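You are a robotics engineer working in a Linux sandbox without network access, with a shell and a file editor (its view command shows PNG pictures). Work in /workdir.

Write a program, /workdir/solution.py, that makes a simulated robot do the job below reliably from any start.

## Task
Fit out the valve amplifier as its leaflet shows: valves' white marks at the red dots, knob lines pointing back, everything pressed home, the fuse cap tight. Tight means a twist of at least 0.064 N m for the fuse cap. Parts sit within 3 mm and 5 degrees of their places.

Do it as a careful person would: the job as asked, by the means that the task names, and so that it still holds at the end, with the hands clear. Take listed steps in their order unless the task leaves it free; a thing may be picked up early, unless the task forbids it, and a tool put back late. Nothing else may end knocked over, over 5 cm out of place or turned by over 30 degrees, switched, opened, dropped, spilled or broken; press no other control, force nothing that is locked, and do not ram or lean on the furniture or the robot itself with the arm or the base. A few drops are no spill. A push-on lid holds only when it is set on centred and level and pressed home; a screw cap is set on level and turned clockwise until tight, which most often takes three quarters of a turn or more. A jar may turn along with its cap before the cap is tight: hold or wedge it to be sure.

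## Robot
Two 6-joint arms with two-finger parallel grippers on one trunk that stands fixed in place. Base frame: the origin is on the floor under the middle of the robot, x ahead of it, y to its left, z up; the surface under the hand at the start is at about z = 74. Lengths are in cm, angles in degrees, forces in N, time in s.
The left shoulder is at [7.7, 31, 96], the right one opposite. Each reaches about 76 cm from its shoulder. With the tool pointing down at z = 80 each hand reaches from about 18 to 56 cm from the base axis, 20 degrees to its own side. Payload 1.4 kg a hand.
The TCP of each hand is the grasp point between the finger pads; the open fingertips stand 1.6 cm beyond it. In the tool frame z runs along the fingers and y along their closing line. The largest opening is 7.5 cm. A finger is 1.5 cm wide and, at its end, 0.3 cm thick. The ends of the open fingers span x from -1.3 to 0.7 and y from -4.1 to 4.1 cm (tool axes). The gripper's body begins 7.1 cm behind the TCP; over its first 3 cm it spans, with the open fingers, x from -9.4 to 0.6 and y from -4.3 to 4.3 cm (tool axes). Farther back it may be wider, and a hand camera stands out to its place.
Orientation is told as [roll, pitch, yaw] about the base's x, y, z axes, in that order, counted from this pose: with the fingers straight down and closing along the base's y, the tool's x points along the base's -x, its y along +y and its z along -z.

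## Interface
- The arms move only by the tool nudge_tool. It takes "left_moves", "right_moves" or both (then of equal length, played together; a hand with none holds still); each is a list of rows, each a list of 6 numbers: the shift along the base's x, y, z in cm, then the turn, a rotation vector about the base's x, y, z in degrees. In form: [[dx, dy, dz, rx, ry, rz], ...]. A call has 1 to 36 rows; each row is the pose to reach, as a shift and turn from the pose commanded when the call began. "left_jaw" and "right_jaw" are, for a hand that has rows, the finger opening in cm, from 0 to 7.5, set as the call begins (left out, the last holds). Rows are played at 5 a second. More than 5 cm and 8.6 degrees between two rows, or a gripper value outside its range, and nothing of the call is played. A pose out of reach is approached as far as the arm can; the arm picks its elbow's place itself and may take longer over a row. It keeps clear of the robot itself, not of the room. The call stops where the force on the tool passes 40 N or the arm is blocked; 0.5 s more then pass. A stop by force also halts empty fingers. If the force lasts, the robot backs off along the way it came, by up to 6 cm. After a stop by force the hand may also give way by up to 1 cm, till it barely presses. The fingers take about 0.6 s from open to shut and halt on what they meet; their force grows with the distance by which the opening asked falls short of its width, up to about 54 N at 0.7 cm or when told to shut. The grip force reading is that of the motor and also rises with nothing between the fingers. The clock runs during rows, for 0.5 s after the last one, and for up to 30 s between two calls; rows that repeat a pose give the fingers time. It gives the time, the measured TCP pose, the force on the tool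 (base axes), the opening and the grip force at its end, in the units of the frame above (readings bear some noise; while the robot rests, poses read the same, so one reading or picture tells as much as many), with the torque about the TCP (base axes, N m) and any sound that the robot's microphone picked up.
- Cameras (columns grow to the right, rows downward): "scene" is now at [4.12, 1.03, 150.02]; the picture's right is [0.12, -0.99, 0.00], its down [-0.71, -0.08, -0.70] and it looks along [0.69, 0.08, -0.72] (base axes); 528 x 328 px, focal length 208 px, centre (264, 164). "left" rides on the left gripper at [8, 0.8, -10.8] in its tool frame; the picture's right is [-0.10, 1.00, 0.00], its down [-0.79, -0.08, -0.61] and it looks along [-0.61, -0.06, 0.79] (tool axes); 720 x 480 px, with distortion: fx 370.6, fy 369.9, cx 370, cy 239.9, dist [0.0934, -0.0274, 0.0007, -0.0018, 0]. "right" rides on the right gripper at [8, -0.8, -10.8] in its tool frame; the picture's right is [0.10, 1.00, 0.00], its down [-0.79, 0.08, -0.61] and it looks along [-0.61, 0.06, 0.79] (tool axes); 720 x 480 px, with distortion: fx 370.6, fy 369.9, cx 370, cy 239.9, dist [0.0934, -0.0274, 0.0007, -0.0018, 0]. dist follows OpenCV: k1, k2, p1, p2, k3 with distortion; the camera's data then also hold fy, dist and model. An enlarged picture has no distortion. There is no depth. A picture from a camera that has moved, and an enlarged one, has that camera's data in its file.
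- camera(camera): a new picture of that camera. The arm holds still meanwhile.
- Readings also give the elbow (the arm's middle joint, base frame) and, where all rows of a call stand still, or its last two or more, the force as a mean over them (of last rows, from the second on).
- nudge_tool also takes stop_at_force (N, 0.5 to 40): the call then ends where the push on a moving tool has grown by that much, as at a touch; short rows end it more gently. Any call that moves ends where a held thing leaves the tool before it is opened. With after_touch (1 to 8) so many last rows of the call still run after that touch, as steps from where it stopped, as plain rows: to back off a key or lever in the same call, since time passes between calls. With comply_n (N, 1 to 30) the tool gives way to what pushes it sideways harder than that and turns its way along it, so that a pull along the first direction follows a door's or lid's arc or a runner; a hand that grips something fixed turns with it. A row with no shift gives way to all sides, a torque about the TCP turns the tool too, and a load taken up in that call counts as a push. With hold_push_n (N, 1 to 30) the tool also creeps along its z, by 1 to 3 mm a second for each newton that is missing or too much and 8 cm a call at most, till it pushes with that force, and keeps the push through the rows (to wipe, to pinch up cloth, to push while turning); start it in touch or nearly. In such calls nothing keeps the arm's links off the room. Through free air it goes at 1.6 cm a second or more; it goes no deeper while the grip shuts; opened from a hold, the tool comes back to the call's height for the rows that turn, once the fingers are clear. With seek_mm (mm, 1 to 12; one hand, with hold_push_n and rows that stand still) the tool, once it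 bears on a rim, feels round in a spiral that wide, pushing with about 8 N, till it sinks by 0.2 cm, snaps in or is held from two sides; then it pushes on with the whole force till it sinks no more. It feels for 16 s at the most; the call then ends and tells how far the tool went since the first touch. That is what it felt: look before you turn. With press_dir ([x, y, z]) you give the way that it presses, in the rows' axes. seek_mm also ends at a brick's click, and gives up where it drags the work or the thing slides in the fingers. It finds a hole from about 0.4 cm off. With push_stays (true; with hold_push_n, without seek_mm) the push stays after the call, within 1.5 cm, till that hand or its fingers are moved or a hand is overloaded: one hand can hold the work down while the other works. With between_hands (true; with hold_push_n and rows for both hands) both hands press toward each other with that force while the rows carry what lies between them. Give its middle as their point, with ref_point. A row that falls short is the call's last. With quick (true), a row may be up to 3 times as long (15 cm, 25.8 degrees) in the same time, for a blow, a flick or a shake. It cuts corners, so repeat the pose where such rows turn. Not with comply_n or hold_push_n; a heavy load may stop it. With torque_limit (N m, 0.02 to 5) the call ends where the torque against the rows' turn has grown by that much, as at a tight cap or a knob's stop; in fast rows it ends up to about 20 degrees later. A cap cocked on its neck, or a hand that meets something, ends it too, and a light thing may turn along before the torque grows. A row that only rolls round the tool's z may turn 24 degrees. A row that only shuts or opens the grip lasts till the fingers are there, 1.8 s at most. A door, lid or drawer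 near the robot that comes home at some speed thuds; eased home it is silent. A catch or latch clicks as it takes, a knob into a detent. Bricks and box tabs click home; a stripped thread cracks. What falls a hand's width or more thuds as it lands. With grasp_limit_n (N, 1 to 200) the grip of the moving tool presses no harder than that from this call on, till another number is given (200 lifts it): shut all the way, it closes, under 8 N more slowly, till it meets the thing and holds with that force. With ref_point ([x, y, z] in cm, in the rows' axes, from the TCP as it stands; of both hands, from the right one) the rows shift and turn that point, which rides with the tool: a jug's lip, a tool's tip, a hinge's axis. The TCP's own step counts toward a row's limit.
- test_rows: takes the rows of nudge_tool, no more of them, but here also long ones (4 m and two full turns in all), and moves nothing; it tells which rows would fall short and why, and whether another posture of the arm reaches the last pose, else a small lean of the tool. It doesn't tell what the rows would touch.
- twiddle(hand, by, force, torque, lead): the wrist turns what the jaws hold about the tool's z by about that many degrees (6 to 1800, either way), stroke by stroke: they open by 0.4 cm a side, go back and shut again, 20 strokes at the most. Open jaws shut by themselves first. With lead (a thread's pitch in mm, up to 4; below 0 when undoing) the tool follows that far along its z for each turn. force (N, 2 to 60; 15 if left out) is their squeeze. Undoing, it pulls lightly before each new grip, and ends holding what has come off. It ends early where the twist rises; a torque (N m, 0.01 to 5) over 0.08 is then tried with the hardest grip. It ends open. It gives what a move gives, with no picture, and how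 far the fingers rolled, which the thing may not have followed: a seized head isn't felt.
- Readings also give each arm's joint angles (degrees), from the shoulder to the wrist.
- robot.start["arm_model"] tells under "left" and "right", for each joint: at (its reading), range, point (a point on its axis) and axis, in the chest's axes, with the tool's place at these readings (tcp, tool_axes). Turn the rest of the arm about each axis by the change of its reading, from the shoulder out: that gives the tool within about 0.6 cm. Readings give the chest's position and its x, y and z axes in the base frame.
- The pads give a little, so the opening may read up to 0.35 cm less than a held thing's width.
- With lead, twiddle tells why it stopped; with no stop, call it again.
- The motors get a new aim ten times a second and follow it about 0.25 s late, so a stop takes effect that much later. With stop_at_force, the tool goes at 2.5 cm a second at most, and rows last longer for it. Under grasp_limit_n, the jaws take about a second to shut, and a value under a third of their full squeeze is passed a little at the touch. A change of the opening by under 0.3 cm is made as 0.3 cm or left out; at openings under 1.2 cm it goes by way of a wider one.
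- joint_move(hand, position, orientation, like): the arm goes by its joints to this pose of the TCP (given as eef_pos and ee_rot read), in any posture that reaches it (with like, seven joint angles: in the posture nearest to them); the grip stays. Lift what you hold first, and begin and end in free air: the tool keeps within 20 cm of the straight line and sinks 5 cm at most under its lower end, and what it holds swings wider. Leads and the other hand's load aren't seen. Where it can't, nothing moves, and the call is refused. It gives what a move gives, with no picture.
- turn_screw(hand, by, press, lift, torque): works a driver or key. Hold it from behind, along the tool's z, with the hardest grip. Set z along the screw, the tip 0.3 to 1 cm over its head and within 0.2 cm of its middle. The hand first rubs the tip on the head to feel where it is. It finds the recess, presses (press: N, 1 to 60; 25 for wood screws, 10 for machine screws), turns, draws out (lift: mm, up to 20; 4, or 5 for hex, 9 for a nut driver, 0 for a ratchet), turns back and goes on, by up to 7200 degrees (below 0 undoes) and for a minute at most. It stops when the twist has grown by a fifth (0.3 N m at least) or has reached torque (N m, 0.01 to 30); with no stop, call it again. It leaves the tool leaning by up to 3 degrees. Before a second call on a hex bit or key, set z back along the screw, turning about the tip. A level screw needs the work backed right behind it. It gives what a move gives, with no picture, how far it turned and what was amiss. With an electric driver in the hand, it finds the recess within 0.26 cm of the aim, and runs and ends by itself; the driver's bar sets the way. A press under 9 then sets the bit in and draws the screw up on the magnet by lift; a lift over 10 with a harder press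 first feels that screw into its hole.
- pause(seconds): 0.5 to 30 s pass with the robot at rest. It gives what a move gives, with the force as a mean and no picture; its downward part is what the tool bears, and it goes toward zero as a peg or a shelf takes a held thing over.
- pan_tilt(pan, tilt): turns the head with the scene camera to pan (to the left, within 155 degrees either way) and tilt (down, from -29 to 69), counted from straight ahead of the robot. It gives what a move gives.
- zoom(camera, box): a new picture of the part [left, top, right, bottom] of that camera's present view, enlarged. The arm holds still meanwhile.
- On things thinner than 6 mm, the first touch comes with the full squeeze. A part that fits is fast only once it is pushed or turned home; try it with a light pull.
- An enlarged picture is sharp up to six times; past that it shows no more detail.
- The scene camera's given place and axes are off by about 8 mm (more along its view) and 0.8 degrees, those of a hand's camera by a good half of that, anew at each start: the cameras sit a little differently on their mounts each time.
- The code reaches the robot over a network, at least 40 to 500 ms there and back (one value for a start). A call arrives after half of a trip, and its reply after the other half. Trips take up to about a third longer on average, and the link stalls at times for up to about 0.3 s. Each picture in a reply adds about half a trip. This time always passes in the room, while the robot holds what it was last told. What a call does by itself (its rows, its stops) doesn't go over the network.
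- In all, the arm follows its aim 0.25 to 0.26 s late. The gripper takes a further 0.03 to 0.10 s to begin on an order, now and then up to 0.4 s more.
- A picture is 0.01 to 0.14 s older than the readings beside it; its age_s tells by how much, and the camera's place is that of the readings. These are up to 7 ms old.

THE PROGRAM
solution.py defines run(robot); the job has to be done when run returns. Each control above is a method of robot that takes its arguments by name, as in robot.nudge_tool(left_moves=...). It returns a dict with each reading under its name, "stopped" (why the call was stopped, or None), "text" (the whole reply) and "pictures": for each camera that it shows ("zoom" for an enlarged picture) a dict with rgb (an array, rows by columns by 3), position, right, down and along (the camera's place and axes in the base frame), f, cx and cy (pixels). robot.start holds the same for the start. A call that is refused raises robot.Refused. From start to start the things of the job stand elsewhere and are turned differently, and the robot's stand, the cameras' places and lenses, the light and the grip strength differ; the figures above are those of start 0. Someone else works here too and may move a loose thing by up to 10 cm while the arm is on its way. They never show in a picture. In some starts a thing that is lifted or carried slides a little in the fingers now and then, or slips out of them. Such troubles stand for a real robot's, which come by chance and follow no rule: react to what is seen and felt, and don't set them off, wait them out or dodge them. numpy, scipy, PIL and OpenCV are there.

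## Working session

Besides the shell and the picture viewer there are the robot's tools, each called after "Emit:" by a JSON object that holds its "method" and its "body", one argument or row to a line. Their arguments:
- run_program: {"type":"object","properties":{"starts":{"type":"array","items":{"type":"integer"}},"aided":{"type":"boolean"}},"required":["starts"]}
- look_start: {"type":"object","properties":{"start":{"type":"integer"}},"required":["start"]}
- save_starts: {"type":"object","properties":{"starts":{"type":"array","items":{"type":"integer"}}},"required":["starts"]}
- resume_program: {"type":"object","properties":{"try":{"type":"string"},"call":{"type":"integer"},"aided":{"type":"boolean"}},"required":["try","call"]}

Start 0 reads:
time: 0.0
left_eef_pos: [27.19, 44.85, 98.84]
left_ee_rot: [0.6, 0.0, 0.2]
left_wrist_force: [0.0, 0.4, -1.0]
left_torque: [0.04, -0.02, -0.03]
left_opening: 7.49
left_finger_force: 0.1
left_joint angles: [-29.8, 4.9, 0.0, 97.6, 77.3, 90.5, -29.6]
left_elbow: [9.7, 32.1, 122.29]
right_eef_pos: [25.37, -47.54, 98.84]
right_ee_rot: [-0.4, -0.2, -0.1]
right_wrist_force: [0.0, 0.2, -0.4]
right_torque: [-0.03, -0.01, -0.01]
right_opening: 7.49
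right_finger_force: 0.0
right_joint angles: [-36.4, 4.7, 0.0, 97.8, 77.1, 90.2, -36.3]
right_elbow: [9.3, -32.51, 122.29]
chest position: [0.02, -0.01, 96.0]
chest axes: [[1.0, 0.0, 0.0], [0.0, 1.0, 0.0], [0.0, 0.0, 1.0]]
head pan, tilt: [6.7, 45.9]
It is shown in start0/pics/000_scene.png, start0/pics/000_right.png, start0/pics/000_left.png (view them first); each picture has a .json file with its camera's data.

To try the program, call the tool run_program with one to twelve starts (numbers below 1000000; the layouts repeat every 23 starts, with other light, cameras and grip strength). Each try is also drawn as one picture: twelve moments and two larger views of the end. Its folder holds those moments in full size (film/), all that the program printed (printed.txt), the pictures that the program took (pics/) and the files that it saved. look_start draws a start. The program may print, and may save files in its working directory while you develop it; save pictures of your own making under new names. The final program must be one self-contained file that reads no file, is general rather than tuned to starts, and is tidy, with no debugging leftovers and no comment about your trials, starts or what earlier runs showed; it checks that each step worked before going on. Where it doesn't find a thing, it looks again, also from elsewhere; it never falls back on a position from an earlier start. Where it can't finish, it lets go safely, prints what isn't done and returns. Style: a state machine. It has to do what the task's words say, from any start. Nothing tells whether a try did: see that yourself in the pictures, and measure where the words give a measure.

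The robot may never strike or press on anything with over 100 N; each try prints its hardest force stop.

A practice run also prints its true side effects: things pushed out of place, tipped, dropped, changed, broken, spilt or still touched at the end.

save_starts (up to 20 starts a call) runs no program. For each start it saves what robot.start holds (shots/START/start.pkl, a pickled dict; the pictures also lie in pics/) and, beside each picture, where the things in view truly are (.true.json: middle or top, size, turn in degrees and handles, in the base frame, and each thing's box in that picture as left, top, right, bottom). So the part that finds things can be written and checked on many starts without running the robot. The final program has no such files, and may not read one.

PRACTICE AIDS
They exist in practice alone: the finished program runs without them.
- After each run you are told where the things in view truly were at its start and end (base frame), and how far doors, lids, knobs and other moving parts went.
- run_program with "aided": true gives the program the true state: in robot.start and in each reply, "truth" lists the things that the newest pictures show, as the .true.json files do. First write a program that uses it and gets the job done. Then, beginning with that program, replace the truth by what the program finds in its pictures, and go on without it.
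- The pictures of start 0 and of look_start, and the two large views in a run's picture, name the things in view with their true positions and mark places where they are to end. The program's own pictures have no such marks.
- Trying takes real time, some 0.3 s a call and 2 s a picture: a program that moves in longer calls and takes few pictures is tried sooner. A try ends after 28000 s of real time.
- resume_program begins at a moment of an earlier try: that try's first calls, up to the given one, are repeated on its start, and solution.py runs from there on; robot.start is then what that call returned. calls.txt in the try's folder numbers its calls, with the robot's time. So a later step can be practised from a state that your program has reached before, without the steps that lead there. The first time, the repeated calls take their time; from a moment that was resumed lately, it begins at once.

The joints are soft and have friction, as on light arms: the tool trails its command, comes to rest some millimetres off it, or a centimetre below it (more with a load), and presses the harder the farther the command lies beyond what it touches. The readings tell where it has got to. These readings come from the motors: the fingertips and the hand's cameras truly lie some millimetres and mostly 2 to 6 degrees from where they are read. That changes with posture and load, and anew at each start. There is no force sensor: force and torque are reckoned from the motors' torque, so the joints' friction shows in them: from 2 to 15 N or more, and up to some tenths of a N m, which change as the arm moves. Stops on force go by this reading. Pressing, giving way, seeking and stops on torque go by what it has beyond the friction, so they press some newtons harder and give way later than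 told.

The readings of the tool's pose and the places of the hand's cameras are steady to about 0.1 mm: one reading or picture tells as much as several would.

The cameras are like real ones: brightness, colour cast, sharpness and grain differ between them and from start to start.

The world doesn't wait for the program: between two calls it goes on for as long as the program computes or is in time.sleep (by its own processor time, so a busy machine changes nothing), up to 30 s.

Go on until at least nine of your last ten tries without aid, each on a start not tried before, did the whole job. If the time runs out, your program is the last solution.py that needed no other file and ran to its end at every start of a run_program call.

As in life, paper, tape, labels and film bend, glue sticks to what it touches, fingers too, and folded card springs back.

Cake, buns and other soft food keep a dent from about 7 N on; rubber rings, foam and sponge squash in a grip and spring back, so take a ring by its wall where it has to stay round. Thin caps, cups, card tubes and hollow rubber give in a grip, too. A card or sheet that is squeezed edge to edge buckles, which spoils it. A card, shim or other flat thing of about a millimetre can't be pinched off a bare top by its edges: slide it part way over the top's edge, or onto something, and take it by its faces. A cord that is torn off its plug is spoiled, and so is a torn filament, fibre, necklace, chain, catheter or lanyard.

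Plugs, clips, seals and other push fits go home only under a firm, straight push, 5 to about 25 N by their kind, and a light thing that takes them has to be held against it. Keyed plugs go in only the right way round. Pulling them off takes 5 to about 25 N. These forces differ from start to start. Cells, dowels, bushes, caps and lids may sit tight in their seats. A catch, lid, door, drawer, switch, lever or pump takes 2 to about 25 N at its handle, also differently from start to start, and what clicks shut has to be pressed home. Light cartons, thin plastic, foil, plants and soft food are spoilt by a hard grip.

```bash
cd /workdir; ls -laR . | head -60; cat start0/pics/*.json | head -150; nproc; free -g; python3 -c "import cv2, scipy, numpy; print(cv2.__version__, scipy.__version__, numpy.__version__)"
```

```text
.:
total 16
drwxr-xr-x  4 agent agent 4096 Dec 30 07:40 .
drwxr-xr-x 22 root  root  4096 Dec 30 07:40 ..
drwxr-xr-x  2 agent agent 4096 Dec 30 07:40 pics
drwxr-xr-x  3 agent agent 4096 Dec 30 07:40 start0

./pics:
total 8
drwxr-xr-x 2 agent agent 4096 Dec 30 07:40 .
drwxr-xr-x 4 agent agent 4096 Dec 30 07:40 ..

./start0:
total 12
drwxr-xr-x 3 agent agent 4096 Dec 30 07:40 .
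drwxr-xr-x 4 agent agent 4096 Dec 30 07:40 ..
drwxr-xr-x 2 agent agent 4096 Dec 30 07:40 pics

./start0/pics:
total 1204
drwxr-xr-x 2 agent agent   4096 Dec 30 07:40 .
drwxr-xr-x 3 agent agent   4096 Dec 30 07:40 ..
-rw-r--r-- 1 agent agent    275 Jan  1  1970 000_left.json
-rw-r--r-- 1 agent agent 514240 Jan  1  1970 000_left.png
-rw-r--r-- 1 agent agent    274 Jan  1  1970 000_right.json
-rw-r--r-- 1 agent agent 412472 Jan  1  1970 000_right.png
-rw-r--r-- 1 agent agent    193 Jan  1  1970 000_scene.json
-rw-r--r-- 1 agent agent 282384 Jan  1  1970 000_scene.png
{"position": [19.36, 45.48, 109.58], "right": [0.094, 0.9955, 0.0113], "down": [0.7871, -0.0813, 0.6114], "along": [0.6096, -0.0485, -0.7913], "f": 370.6, "cx": 370.0, "cy": 239.9, "fy": 369.9, "dist": [0.0934, -0.0274, 0.0007, -0.0018, 0], "model": "radial", "age_s": 0.029}{"position": [17.32, -48.31, 109.71], "right": [-0.096, 0.9953, -0.006], "down": [0.7842, 0.0793, 0.6153], "along": [0.613, 0.0542, -0.7882], "f": 370.6, "cx": 370.0, "cy": 239.9, "fy": 369.9, "dist": [0.0934, -0.0274, 0.0007, -0.0018, 0], "model": "radial", "age_s": 0.038}{"position": [4.12, 1.03, 150.02], "right": [0.1164, -0.9932, 0.0], "down": [-0.7137, -0.0837, -0.6954], "along": [0.6907, 0.081, -0.7186], "f": 208.0, "cx": 264.0, "cy": 164.0, "age_s": 0.021}2
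               total        used        free      shared  buff/cache   available
Mem:               3           0           3           0           0           3
Swap:              0           0           0
4.12.0 1.16.1 2.3.5
```

View /workdir/start0/pics/000_scene.png

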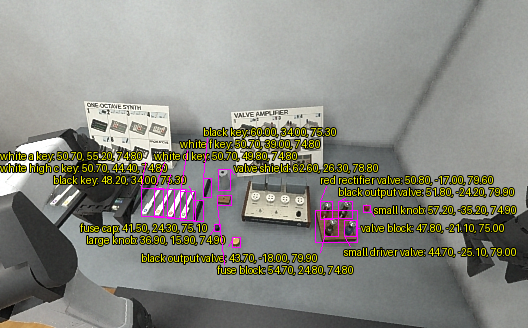

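View /workdir/start0/pics/000_right.png

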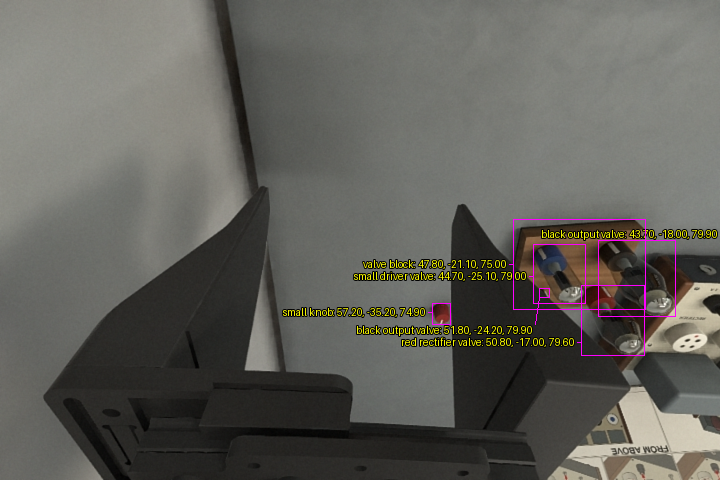

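View /workdir/start0/pics/000_left.png

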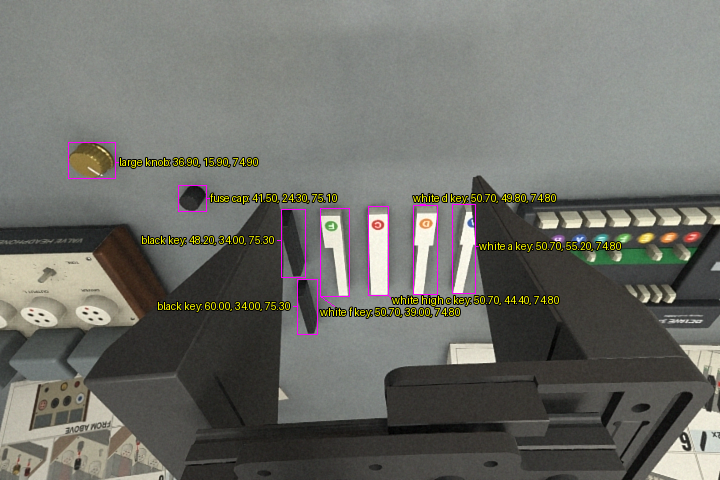

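```bash
cd /workdir; cat > solution.py <<'EOF'
import numpy as np, pickle
from PIL import Image
def run(robot):
    s = robot.start
    print({k:(v if k not in('pictures',) else list(v)) for k,v in s.items()})
    for name,box in [('leaf',[228,100,328,170]),('leafL',[228,100,283,140]),('leafR',[275,100,330,140]),('leafL2',[228,130,283,170]),('leafR2',[275,130,330,170]),('amp',[232,165,320,235]),('valves',[305,190,380,250]),('fuse',[195,160,260,255])]:
        r = robot.zoom(camera='scene', box=box)
        p = r['pictures']['zoom']
        print(name, p['rgb'].shape, {k:v for k,v in p.items() if k!='rgb'})
    print(r['text'])
EOF
```

```text
(no output)
```

Emit:
{"method": "run_program", "body": {
  "starts": [0],
  "aided": true
}}

```text
start 0: the program ran to its end; ended at 4 s after 8 calls; force stops 0; side effects: none; picture: runs/001_start0/film.png
truly, at the start (base frame, cm): small driver valve middle [44.7, -25.1, 79.0], turned -37.0 degrees; black output valve middle [43.7, -18.0, 79.9], turned -52.0 degrees; black output valve middle [51.8, -24.2, 79.9], turned -122.0 degrees; red rectifier valve middle [50.8, -17.0, 79.6], turned -102.0 degrees; valve shield middle [62.6, 26.3, 78.8], turned -112.0 degrees; fuse cap middle [41.5, 24.3, 75.1], turned -111.0 degrees; large knob middle [36.9, 15.9, 74.9], turned -51.0 degrees; small knob middle [57.2, -35.2, 74.9], turned -96.0 degrees; black key middle [48.2, 34.0, 75.3], turned -89.0 degrees; white high c key middle [50.7, 44.4, 74.8], turned -91.0 degrees; white d key middle [50.7, 49.8, 74.8], turned -92.0 degrees; white f key middle [50.7, 39.0, 74.8], turned -91.0 degrees; white a key middle [50.7, 55.2, 74.8], turned -92.0 degrees; black key middle [60.0, 34.0, 75.3], turned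 -88.0 degrees; fuse block middle [54.7, 24.8, 74.8], turned -90.0 degrees; valve block middle [47.8, -21.1, 75.0], turned -82.0 degrees
truly, at the end (base frame, cm): glass fuse middle [54.7, 24.8, 76.0], turned -90.0 degrees; small driver valve middle [44.7, -25.1, 79.0], turned -37.0 degrees; black output valve middle [43.7, -18.0, 79.9], turned -52.0 degrees; black output valve middle [51.8, -24.2, 79.9], turned -122.0 degrees; red rectifier valve middle [50.8, -17.0, 79.6], turned -102.0 degrees; valve shield middle [62.6, 26.3, 78.8], turned -112.0 degrees; fuse cap middle [41.5, 24.3, 75.1], turned -111.0 degrees; large knob middle [36.9, 15.9, 74.9], turned -51.0 degrees; small knob middle [57.2, -35.2, 74.9], turned -96.0 degrees; black key middle [48.2, 34.0, 75.3], turned -89.0 degrees; white high c key middle [50.7, 44.4, 74.8], turned -91.0 degrees; white d key middle [50.7, 49.8, 74.8], turned -92.0 degrees; white f key middle [50.7, 39.0, 74.8], turned -91.0 degrees; white a key middle [50.7, 55.2, 74.8], turned -92.0 degrees; black key middle [60.0, 34.0, 75.3], turned -88.0 degrees; fuse block middle [54.7, 24.8, 74.8], turned -90.0 degrees
29.65, -47.4, 26.88], [32.87, -49.78, 19.51], [29.71, -47.46, 15.95]], 'axis': [[0.0, 0.0, 1.0], [0.5928, 0.8054, 0.0], [0.0, 0.0, 0.0], [0.5928, 0.8054, 0.0], [0.5928, 0.8054, 0.0], [-0.8053, 0.5928, -0.0075], [0.0043, -0.0068, -1.0]], 'slides': [False, False, False, False, False, False, False], 'tcp': [25.37, -47.55, 2.84], 'tool_axes': [[-1.0, 0.0013, -0.0043], [0.0013, 1.0, -0.0067], [0.0043, -0.0068, -1.0]]}}}
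leaf (328, 528, 3) {'position': array([  4.12,   1.03, 150.02]), 'right': array([ 0.1164, -0.9932,  0.    ]), 'down': array([-0.7137, -0.0837, -0.6954]), 'along': array([ 0.6907,  0.081 , -0.7186]), 'f': 974.7, 'cx': 198.4, 'cy': 299.9, 'age_s': 0.042}
leafL (328, 528, 3) {'position': array([  4.12,   1.03, 150.02]), 'right': array([ 0.1164, -0.9932,  0.    ]), 'down': array([-0.7137, -0.0837, -0.6954]), 'along': array([ 0.6907,  0.081 , -0.7186]), 'f': 1705.7, 'cx': 333.7, 'cy': 524.8, 'age_s': 0.047}
leafR (328, 528, 3) {'position': array([  4.12,   1.03, 150.02]), 'right': array([ 0.1164, -0.9932,  0.    ]), 'down': array([-0.7137, -0.0837, -0.6954]), 'along': array([ 0.6907,  0.081 , -0.7186]), 'f': 1705.7, 'cx': -51.7, 'cy': 524.8, 'age_s': 0.048}
leafL2 (328, 528, 3) {'position': array([  4.12,   1.03, 150.02]), 'right': array([ 0.1164, -0.9932,  0.    ]), 'down': array([-0.7137, -0.0837, -0.6954]), 'along': array([ 0.6907,  0.081 , -0.7186]), 'f': 1705.7, 'cx': 333.7, 'cy': 278.8, 'age_s': 0.05}
leafR2 (328, 528, 3) {'position': array([  4.12,   1.03, 150.02]), 'right': array([ 0.1164, -0.9932,  0.    ]), 'down': array([-0.7137, -0.0837, -0.6954]), 'along': array([ 0.6907,  0.081 , -0.7186]), 'f': 1705.7, 'cx': -51.7, 'cy': 278.8, 'age_s': 0.025}
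amp (328, 528, 3) {'position': array([  4.12,   1.03, 150.02]), 'right': array([ 0.1164, -0.9932,  0.    ]), 'down': array([-0.7137, -0.0837, -0.6954]), 'along': array([ 0.6907,  0.081 , -0.7186]), 'f': 974.7, 'cx': 207.8, 'cy': -4.7, 'age_s': 0.037}
valves (328, 528, 3) {'position': array([  4.12,   1.03, 150.02]), 'right': array([ 0.1164, -0.9932,  0.    ]), 'down': array([-0.7137, -0.0837, -0.6954]), 'along': array([ 0.6907,  0.081 , -0.7186]), 'f': 1137.1, 'cx': -165.1, 'cy': -142.1, 'age_s': 0.039}
fuse (328, 528, 3) {'position': array([  4.12,   1.03, 150.02]), 'right': array([ 0.1164, -0.9932,  0.    ]), 'down': array([-0.7137, -0.0837, -0.6954]), 'along': array([ 0.6907,  0.081 , -0.7186]), 'f': 718.2, 'cx': 390.0, 'cy': 13.8, 'age_s': 0.047}
3.45 times; it has an f, cx and cy of its own
```

Emit:
{"method": "save_starts", "body": {
  "starts": [0,1,2,3,4,5,6,7,8,9,10,11]
}}

```text
shots/0: start.pkl, pics/000_scene.true.json, pics/000_right.true.json, pics/000_left.true.json
shots/1: start.pkl, pics/000_scene.true.json, pics/000_right.true.json, pics/000_left.true.json
shots/2: start.pkl, pics/000_scene.true.json, pics/000_right.true.json, pics/000_left.true.json
shots/3: start.pkl, pics/000_scene.true.json, pics/000_right.true.json, pics/000_left.true.json
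shots/4: start.pkl, pics/000_scene.true.json, pics/000_right.true.json, pics/000_left.true.json
shots/5: start.pkl, pics/000_scene.true.json, pics/000_right.true.json, pics/000_left.true.json
shots/6: start.pkl, pics/000_scene.true.json, pics/000_right.true.json, pics/000_left.true.json
shots/7: start.pkl, pics/000_scene.true.json, pics/000_right.true.json, pics/000_left.true.json
shots/8: start.pkl, pics/000_scene.true.json, pics/000_right.true.json, pics/000_left.true.json
shots/9: start.pkl, pics/000_scene.true.json, pics/000_right.true.json, pics/000_left.true.json
shots/10: start.pkl, pics/000_scene.true.json, pics/000_right.true.json, pics/000_left.true.json
shots/11: start.pkl, pics/000_scene.true.json, pics/000_right.true.json, pics/000_left.true.json
```

```bash
cd /workdir; ls -R runs/001_start0; cat runs/001_start0/printed.txt | head -c 6000; echo; cat shots/0/pics/000_scene.true.json
```

```text
runs/001_start0:
calls.txt
film
film.png
pics
printed.txt
solution.py

runs/001_start0/film:
00_0s.png
01_0s.png
02_0s.png
03_0s.png
04_0s.png
05_0s.png
06_4s.png
07_4s.png
08_4s.png
09_4s.png
10_4s.png
11_4s.png

runs/001_start0/pics:
000_left.json
000_left.png
000_right.json
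000_right.png
000_scene.json
000_scene.png
001_zoom.json
001_zoom.png
002_zoom.json
002_zoom.png
003_zoom.json
003_zoom.png
004_zoom.json
004_zoom.png
005_zoom.json
005_zoom.png
006_zoom.json
006_zoom.png
007_zoom.json
007_zoom.png
008_zoom.json
008_zoom.png
{'stopped': None, 'text': 'time: 0.0\nleft_eef_pos: [27.19, 44.85, 98.84]\nleft_ee_rot: [0.6, 0.0, 0.2]\nleft_wrist_force: [0.0, 0.4, -1.0]\nleft_torque: [0.04, -0.02, -0.03]\nleft_opening: 7.49\nleft_finger_force: 0.1\nleft_joint angles: [-29.8, 4.9, 0.0, 97.6, 77.3, 90.5, -29.6]\nleft_elbow: [9.7, 32.1, 122.29]\nright_eef_pos: [25.37, -47.54, 98.84]\nright_ee_rot: [-0.4, -0.2, -0.1]\nright_wrist_force: [0.0, 0.2, -0.4]\nright_torque: [-0.03, -0.01, -0.01]\nright_opening: 7.49\nright_finger_force: 0.0\nright_joint angles: [-36.4, 4.7, 0.0, 97.8, 77.1, 90.2, -36.3]\nright_elbow: [9.3, -32.51, 122.29]\nchest position: [0.02, -0.01, 96.0]\nchest axes: [[1.0, 0.0, 0.0], [0.0, 1.0, 0.0], [0.0, 0.0, 1.0]]\nhead pan, tilt: [6.7, 45.9]', 'time': 0.0, 'left_eef_pos': [27.19, 44.85, 98.84], 'left_ee_rot': [0.6, 0.0, 0.2], 'left_wrist_force': [0.0, 0.4, -1.0], 'left_torque': [0.04, -0.02, -0.03], 'left_opening': 7.49, 'left_finger_force': 0.1, 'left_joint angles': [-29.8, 4.9, 0.0, 97.6, 77.3, 90.5, -29.6], 'left_elbow': [9.7, 32.1, 122.29], 'right_eef_pos': [25.37, -47.54, 98.84], 'right_ee_rot': [-0.4, -0.2, -0.1], 'right_wrist_force': [0.0, 0.2, -0.4], 'right_torque': [-0.03, -0.01, -0.01], 'right_opening': 7.49, 'right_finger_force': 0.0, 'right_joint angles': [-36.4, 4.7, 0.0, 97.8, 77.1, 90.2, -36.3], 'right_elbow': [9.3, -32.51, 122.29], 'chest position': [0.02, -0.01, 96.0], 'chest axes': [[1.0, 0.0, 0.0], [0.0, 1.0, 0.0], [0.0, 0.0, 1.0]], 'head pan, tilt': [6.7, 45.9], 'truth': [{'name': 'small driver valve', 'centre':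 [44.7, -25.1, 79.0], 'size': [2.9, 2.9, 8.8], 'yaw': -37.0, 'tilt': 0, 'foot_top_z': [74.6, 83.4]}, {'name': 'black output valve', 'centre': [43.7, -18.0, 79.9], 'size': [3.8, 3.8, 10.7], 'yaw': -52.0, 'tilt': 0, 'foot_top_z': [74.6, 85.3]}, {'name': 'black output valve', 'centre': [51.8, -24.2, 79.9], 'size': [3.8, 3.8, 10.7], 'yaw': -122.0, 'tilt': 0, 'foot_top_z': [74.6, 85.3]}, {'name': 'red rectifier valve', 'centre': [50.8, -17.0, 79.6], 'size': [3.8, 3.8, 10.1], 'yaw': -102.0, 'tilt': 0, 'foot_top_z': [74.6, 84.7]}, {'name': 'valve shield', 'centre': [62.6, 26.3, 78.8], 'size': [4.0, 4.0, 9.6], 'yaw': -112.0, 'tilt': 0, 'foot_top_z': [74.0, 83.6]}, {'name': 'fuse cap', 'centre': [41.5, 24.3, 75.1], 'size': [2.0, 2.0, 2.2], 'yaw': -111.0, 'tilt': 0, 'foot_top_z': [74.0, 76.2]}, {'name': 'large knob', 'centre': [36.9, 15.9, 74.9], 'size': [2.9, 2.9, 1.9], 'yaw': -51.0, 'tilt': 0, 'foot_top_z': [74.0, 75.9]}, {'name': 'small knob', 'centre': [57.2, -35.2, 74.9], 'size': [2.1, 2.1, 1.9], 'yaw': -96.0, 'tilt': 0, 'foot_top_z': [74.0, 75.9]}, {'name': 'black key', 'centre': [48.2, 34.0, 75.3], 'size': [1.2, 8.5, 2.7], 'yaw': -89.0, 'tilt': 0, 'foot_top_z': [74.0, 76.7]}, {'name': 'white high c key', 'centre': [50.7, 44.4, 74.8], 'size': [2.2, 13.5, 1.6], 'yaw': -91.0, 'tilt': 0, 'foot_top_z': [74.0, 75.6]}, {'name': 'white d key', 'centre': [50.7, 49.8, 74.8], 'size': [2.2, 13.5, 1.6], 'yaw': -92.0, 'tilt': 0, 'foot_top_z': [74.0, 75.6]}, {'name': 'white f key', 'centre': [50.7, 39.0, 74.8], 'size': [2.2, 13.5, 1.6], 'yaw': -91.0, 'tilt': 0, 'foot_top_z': [74.0, 75.6]}, {'name': 'white a key', 'centre': [50.7, 55.2, 74.8], 'size': [2.2, 13.5, 1.6], 'yaw': -92.0, 'tilt': 0, 'foot_top_z': [74.0, 75.6]}, {'name': 'black key', 'centre': [60.0, 34.0, 75.3], 'size': [1.2, 8.5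, 2.7], 'yaw': -88.0, 'tilt': 0, 'foot_top_z': [74.0, 76.7]}, {'name': 'fuse block', 'centre': [54.7, 24.8, 74.8], 'size': [5.0, 3.6, 1.6], 'yaw': -90.0, 'tilt': 0, 'foot_top_z': [74.0, 75.6]}, {'name': 'valve block', 'centre': [47.8, -21.1, 75.0], 'size': [12.5, 12.5, 2.0], 'yaw': -82.0, 'tilt': 0, 'foot_top_z': [74.0, 76.0]}], 'pictures': ['scene', 'right', 'left'], 'arm_model': {'left': {'at': [-29.85, 4.9, 0.0, 97.57, 77.26, 90.52, -29.64], 'range': [[-148.0, 173.0], [-88.0, 118.0], [0.0, 0.0], [2.0, 175.0], [-88.0, 88.0], [2.0, 178.0], [-118.0, 118.0]], 'point': [[6.0, 30.0, -4.09], [7.74, 30.99, 0.0], [7.74, 30.99, 0.0], [9.69, 32.12, 26.3], [31.56, 44.67, 26.87], [35.02, 46.65, 19.49], [31.59, 44.72, 15.94]], 'axis': [[0.0, 0.0, -1.0], [-0.4977, 0.8674, 0.0], [0.0, 0.0, 0.0], [-0.4977, 0.8674, 0.0], [-0.4977, 0.8674, 0.0], [0.8674, 0.4977, 0.0047], [0.0004, -0.0102, 0.9999]], 'slides': [False, False, False, False, False, False, False], 'tcp': [27.19, 44.84, 2.85], 'tool_axes': [[-1.0, -0.0036, 0.0004], [-0.0036, 0.9999, 0.0102], [-0.0004, 0.0102, -0.9999]]}, 'right': {'at': [-36.35, 4.66, 0.0, 97.8, 77.11, 90.16, -36.28], 'range': [[-148.0, 173.0], [-88.0, 118.0], [0.0, 0.0], [2.0, 175.0], [-88.0, 88.0], [2.0, 178.0], [-118.0, 118.0]], 'point': [[6.0, -30.0, -4.09], [7.61, -31.18, 0.0], [7.61, -31.18, 0.0], [9.34, -32.46, 26.31], [29.65, -47.4, 26.88], [32.87, -49.78, 19.51], [29.71, -47.46, 15.95]], 'axis': [[0.0, 0.0, 1.0], [0.5928, 0.8054, 0.0], [0.0, 0.0, 0.0], [0.5928, 0.8054, 0.0], [0.5928, 0.8054, 0.0], [-0.8053, 0.5928, -0.0075], [0.0043, -0.0068, -1.0]], 'slides': [False, False, False, False, False, False, False], 'tcp': [25.37, -47.55, 2.84], 'tool_axes': [[-1.0, 0.0013, -0.0043], [0.0013, 1.0, -0.0067], [0.0043, -0.0068, -1.0]]}}}
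leaf (328, 528, 3) {'position': array([  4.12,   1.03, 150.02]), 'right': array([ 0.1164, -0.9932,  0.    ]), 'down': array([-0.7137, -0.0837, -0.6954]), 'along': array([ 0.6907,  0.081 , -0.7186]), 'f': 974.7, 'cx': 198.4, 'cy': 299.9, 'age_s': 0.042}
leafL (328, 528, 3) {'position': array([  4.12,   1.03, 150.02]), 'right': array([ 0.1164, -0.9932,  0.    ]), 'down': array([-0.7137, -0.0837, -0.6954]), 'along': array([ 0.6907,  0.081 , -0.7186]), 'f': 1705.7, 'cx': 333.7, 'cy': 524.8, 'age_s': 0.047}
leafR (328, 528, 3) {'position': array([  4.12,   1.03, 150.02]), 'right': array([ 0.1164, -0.9932,  0.    ]), 'down': array([-0.7137, -0.0837, -0.6954]), 'along': array([ 0.6907,  0.081 , -0.7186]), 'f': 1705.7, 'cx': -51.7, 'cy': 524.8, 'age_s': 0.048}
leafL2 (328, 528, 3) {'position': array([  4.12,   1.03, 150.02]), 'right': array([ 0.1164, -0.9932,  0.    ]), 
{"time_s": 0.0, "things": [{"name": "small driver valve", "centre": [44.7, -25.1, 79.0], "size": [2.9, 2.9, 8.8], "yaw": -37.0, "tilt": 0, "foot_top_z": [74.6, 83.4], "box": [344, 220, 356, 236]}, {"name": "black output valve", "centre": [43.7, -18.0, 79.9], "size": [3.8, 3.8, 10.7], "yaw": -52.0, "tilt": 0, "foot_top_z": [74.6, 85.3], "box": [324, 218, 338, 236]}, {"name": "black output valve", "centre": [51.8, -24.2, 79.9], "size": [3.8, 3.8, 10.7], "yaw": -122.0, "tilt": 0, "foot_top_z": [74.6, 85.3], "box": [338, 201, 352, 218]}, {"name": "red rectifier valve", "centre": [50.8, -17.0, 79.6], "size": [3.8, 3.8, 10.1], "yaw": -102.0, "tilt": 0, "foot_top_z": [74.6, 84.7], "box": [320, 201, 332, 219]}, {"name": "valve shield", "centre": [62.6, 26.3, 78.8], "size": [4.0, 4.0, 9.6], "yaw": -112.0, "tilt": 0, "foot_top_z": [74.0, 83.6], "box": [218, 169, 230, 190]}, {"name": "fuse cap", "centre": [41.5, 24.3, 75.1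], "size": [2.0, 2.0, 2.2], "yaw": -111.0, "tilt": 0, "foot_top_z": [74.0, 76.2], "box": [214, 224, 220, 231]}, {"name": "large knob", "centre": [36.9, 15.9, 74.9], "size": [2.9, 2.9, 1.9], "yaw": -51.0, "tilt": 0, "foot_top_z": [74.0, 75.9], "box": [232, 237, 240, 247]}, {"name": "small knob", "centre": [57.2, -35.2, 74.9], "size": [2.1, 2.1, 1.9], "yaw": -96.0, "tilt": 0, "foot_top_z": [74.0, 75.9], "box": [363, 205, 370, 212]}, {"name": "black key", "centre": [48.2, 34.0, 75.3], "size": [1.2, 8.5, 2.7], "yaw": -89.0, "tilt": 0, "foot_top_z": [74.0, 76.7], "box": [193, 200, 203, 221]}, {"name": "white high c key", "centre": [50.7, 44.4, 74.8], "size": [2.2, 13.5, 1.6], "yaw": -91.0, "tilt": 0, "foot_top_z": [74.0, 75.6], "box": [167, 189, 186, 218]}, {"name": "white d key", "centre": [50.7, 49.8, 74.8], "size": [2.2, 13.5, 1.6], "yaw": -92.0, "tilt": 0, "foot_top_z": [74.0, 75.6], "box": [154, 189, 174, 217]}, {"name": "white f key", "centre": [50.7, 39.0, 74.8], "size": [2.2, 13.5, 1.6], "yaw": -91.0, "tilt": 0, "foot_top_z": [74.0, 75.6], "box": [180, 191, 195, 220]}, {"name": "white a key", "centre": [50.7, 55.2, 74.8], "size": [2.2, 13.5, 1.6], "yaw": -92.0, "tilt": 0, "foot_top_z": [74.0, 75.6], "box": [141, 188, 163, 216]}, {"name": "black key", "centre": [60.0, 34.0, 75.3], "size": [1.2, 8.5, 2.7], "yaw": -88.0, "tilt": 0, "foot_top_z": [74.0, 76.7], "box": [203, 178, 211, 197]}, {"name": "fuse block", "centre": [54.7, 24.8, 74.8], "size": [5.0, 3.6, 1.6], "yaw": -90.0, "tilt": 0, "foot_top_z": [74.0, 75.6], "box": [217, 195, 231, 205]}, {"name": "valve block", "centre": [47.8, -21.1, 75.0], "size": [12.5, 12.5, 2.0], "yaw": -82.0, "tilt": 0, "foot_top_z": [74.0, 76.0], "box": [315, 210, 357, 242]}]}
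```

View /workdir/runs/001_start0/film.png

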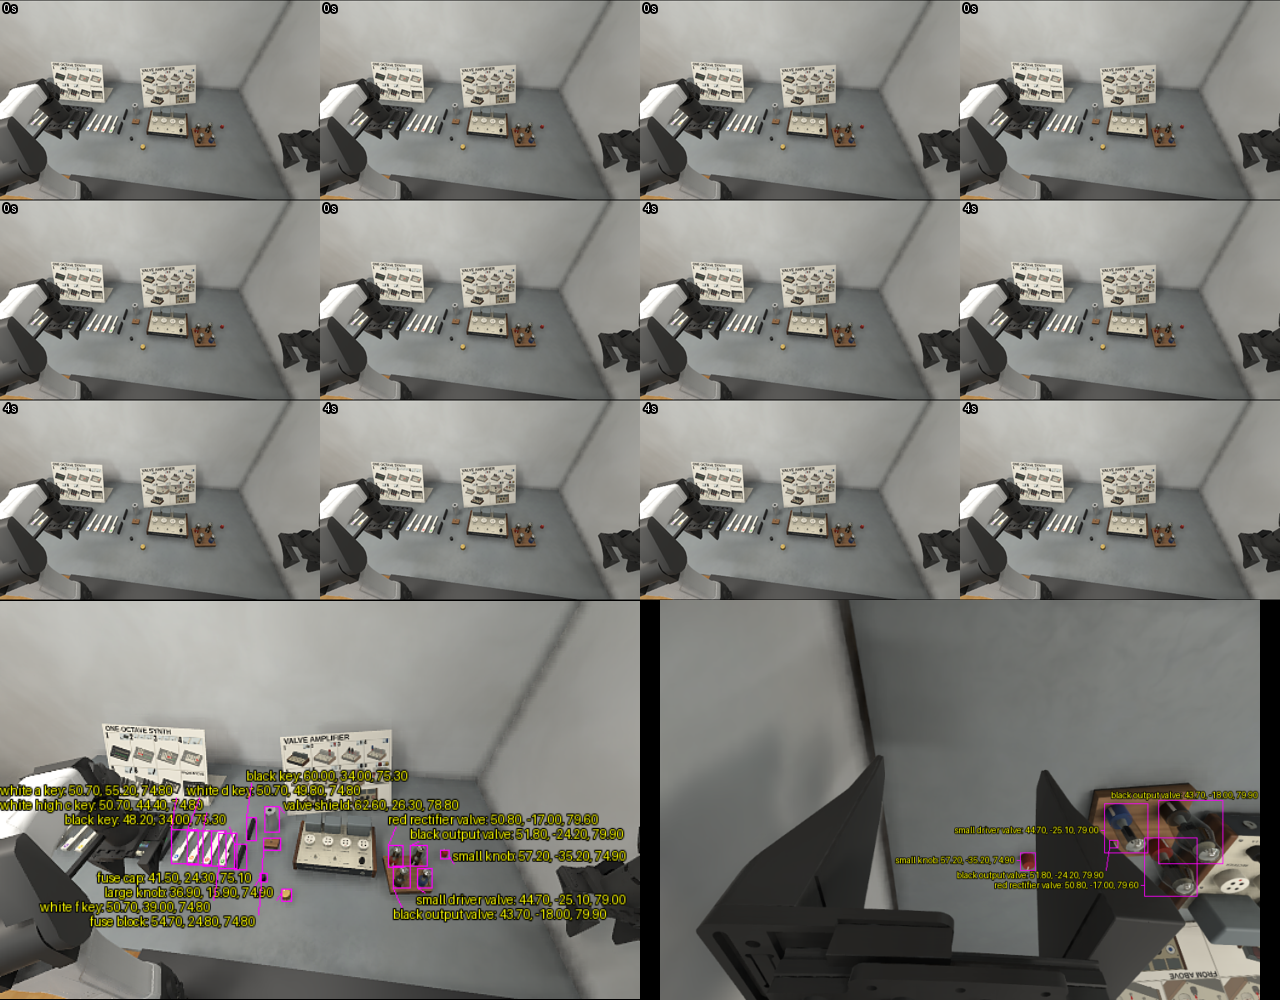

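```bash
cd /workdir; mkdir -p tools view; cat > tools/mont.py <<'EOF'
import sys, cv2, numpy as np
# usage: mont.py out cols scale files...
out, cols, scale = sys.argv[1], int(sys.argv[2]), float(sys.argv[3])
ims=[]
for f in sys.argv[4:]:
    im=cv2.imread(f); im=cv2.resize(im,None,fx=scale,fy=scale,interpolation=cv2.INTER_CUBIC if scale>1 else cv2.INTER_AREA)
    cv2.putText(im,'/'.join(f.split('/')[-3:])[-34:].replace('/pics',''),(3,12),0,0.4,(0,255,255),1)
    ims.append(im)
h=max(i.shape[0] for i in ims); w=max(i.shape[1] for i in ims)
rows=(len(ims)+cols-1)//cols
M=np.zeros((rows*h,cols*w,3),np.uint8)
for k,i in enumerate(ims):
    M[k//cols*h:k//cols*h+i.shape[0],k%cols*w:k%cols*w+i.shape[1]]=i
cv2.imwrite(out,M)
EOF
P=runs/001_start0/pics; python3 tools/mont.py view/a.png 2 1.5 $P/00[2-5]_zoom.png;  python3 tools/mont.py view/b.png 2 1.5 $P/00[1678]_zoom.png
```

```text
(no output)
```

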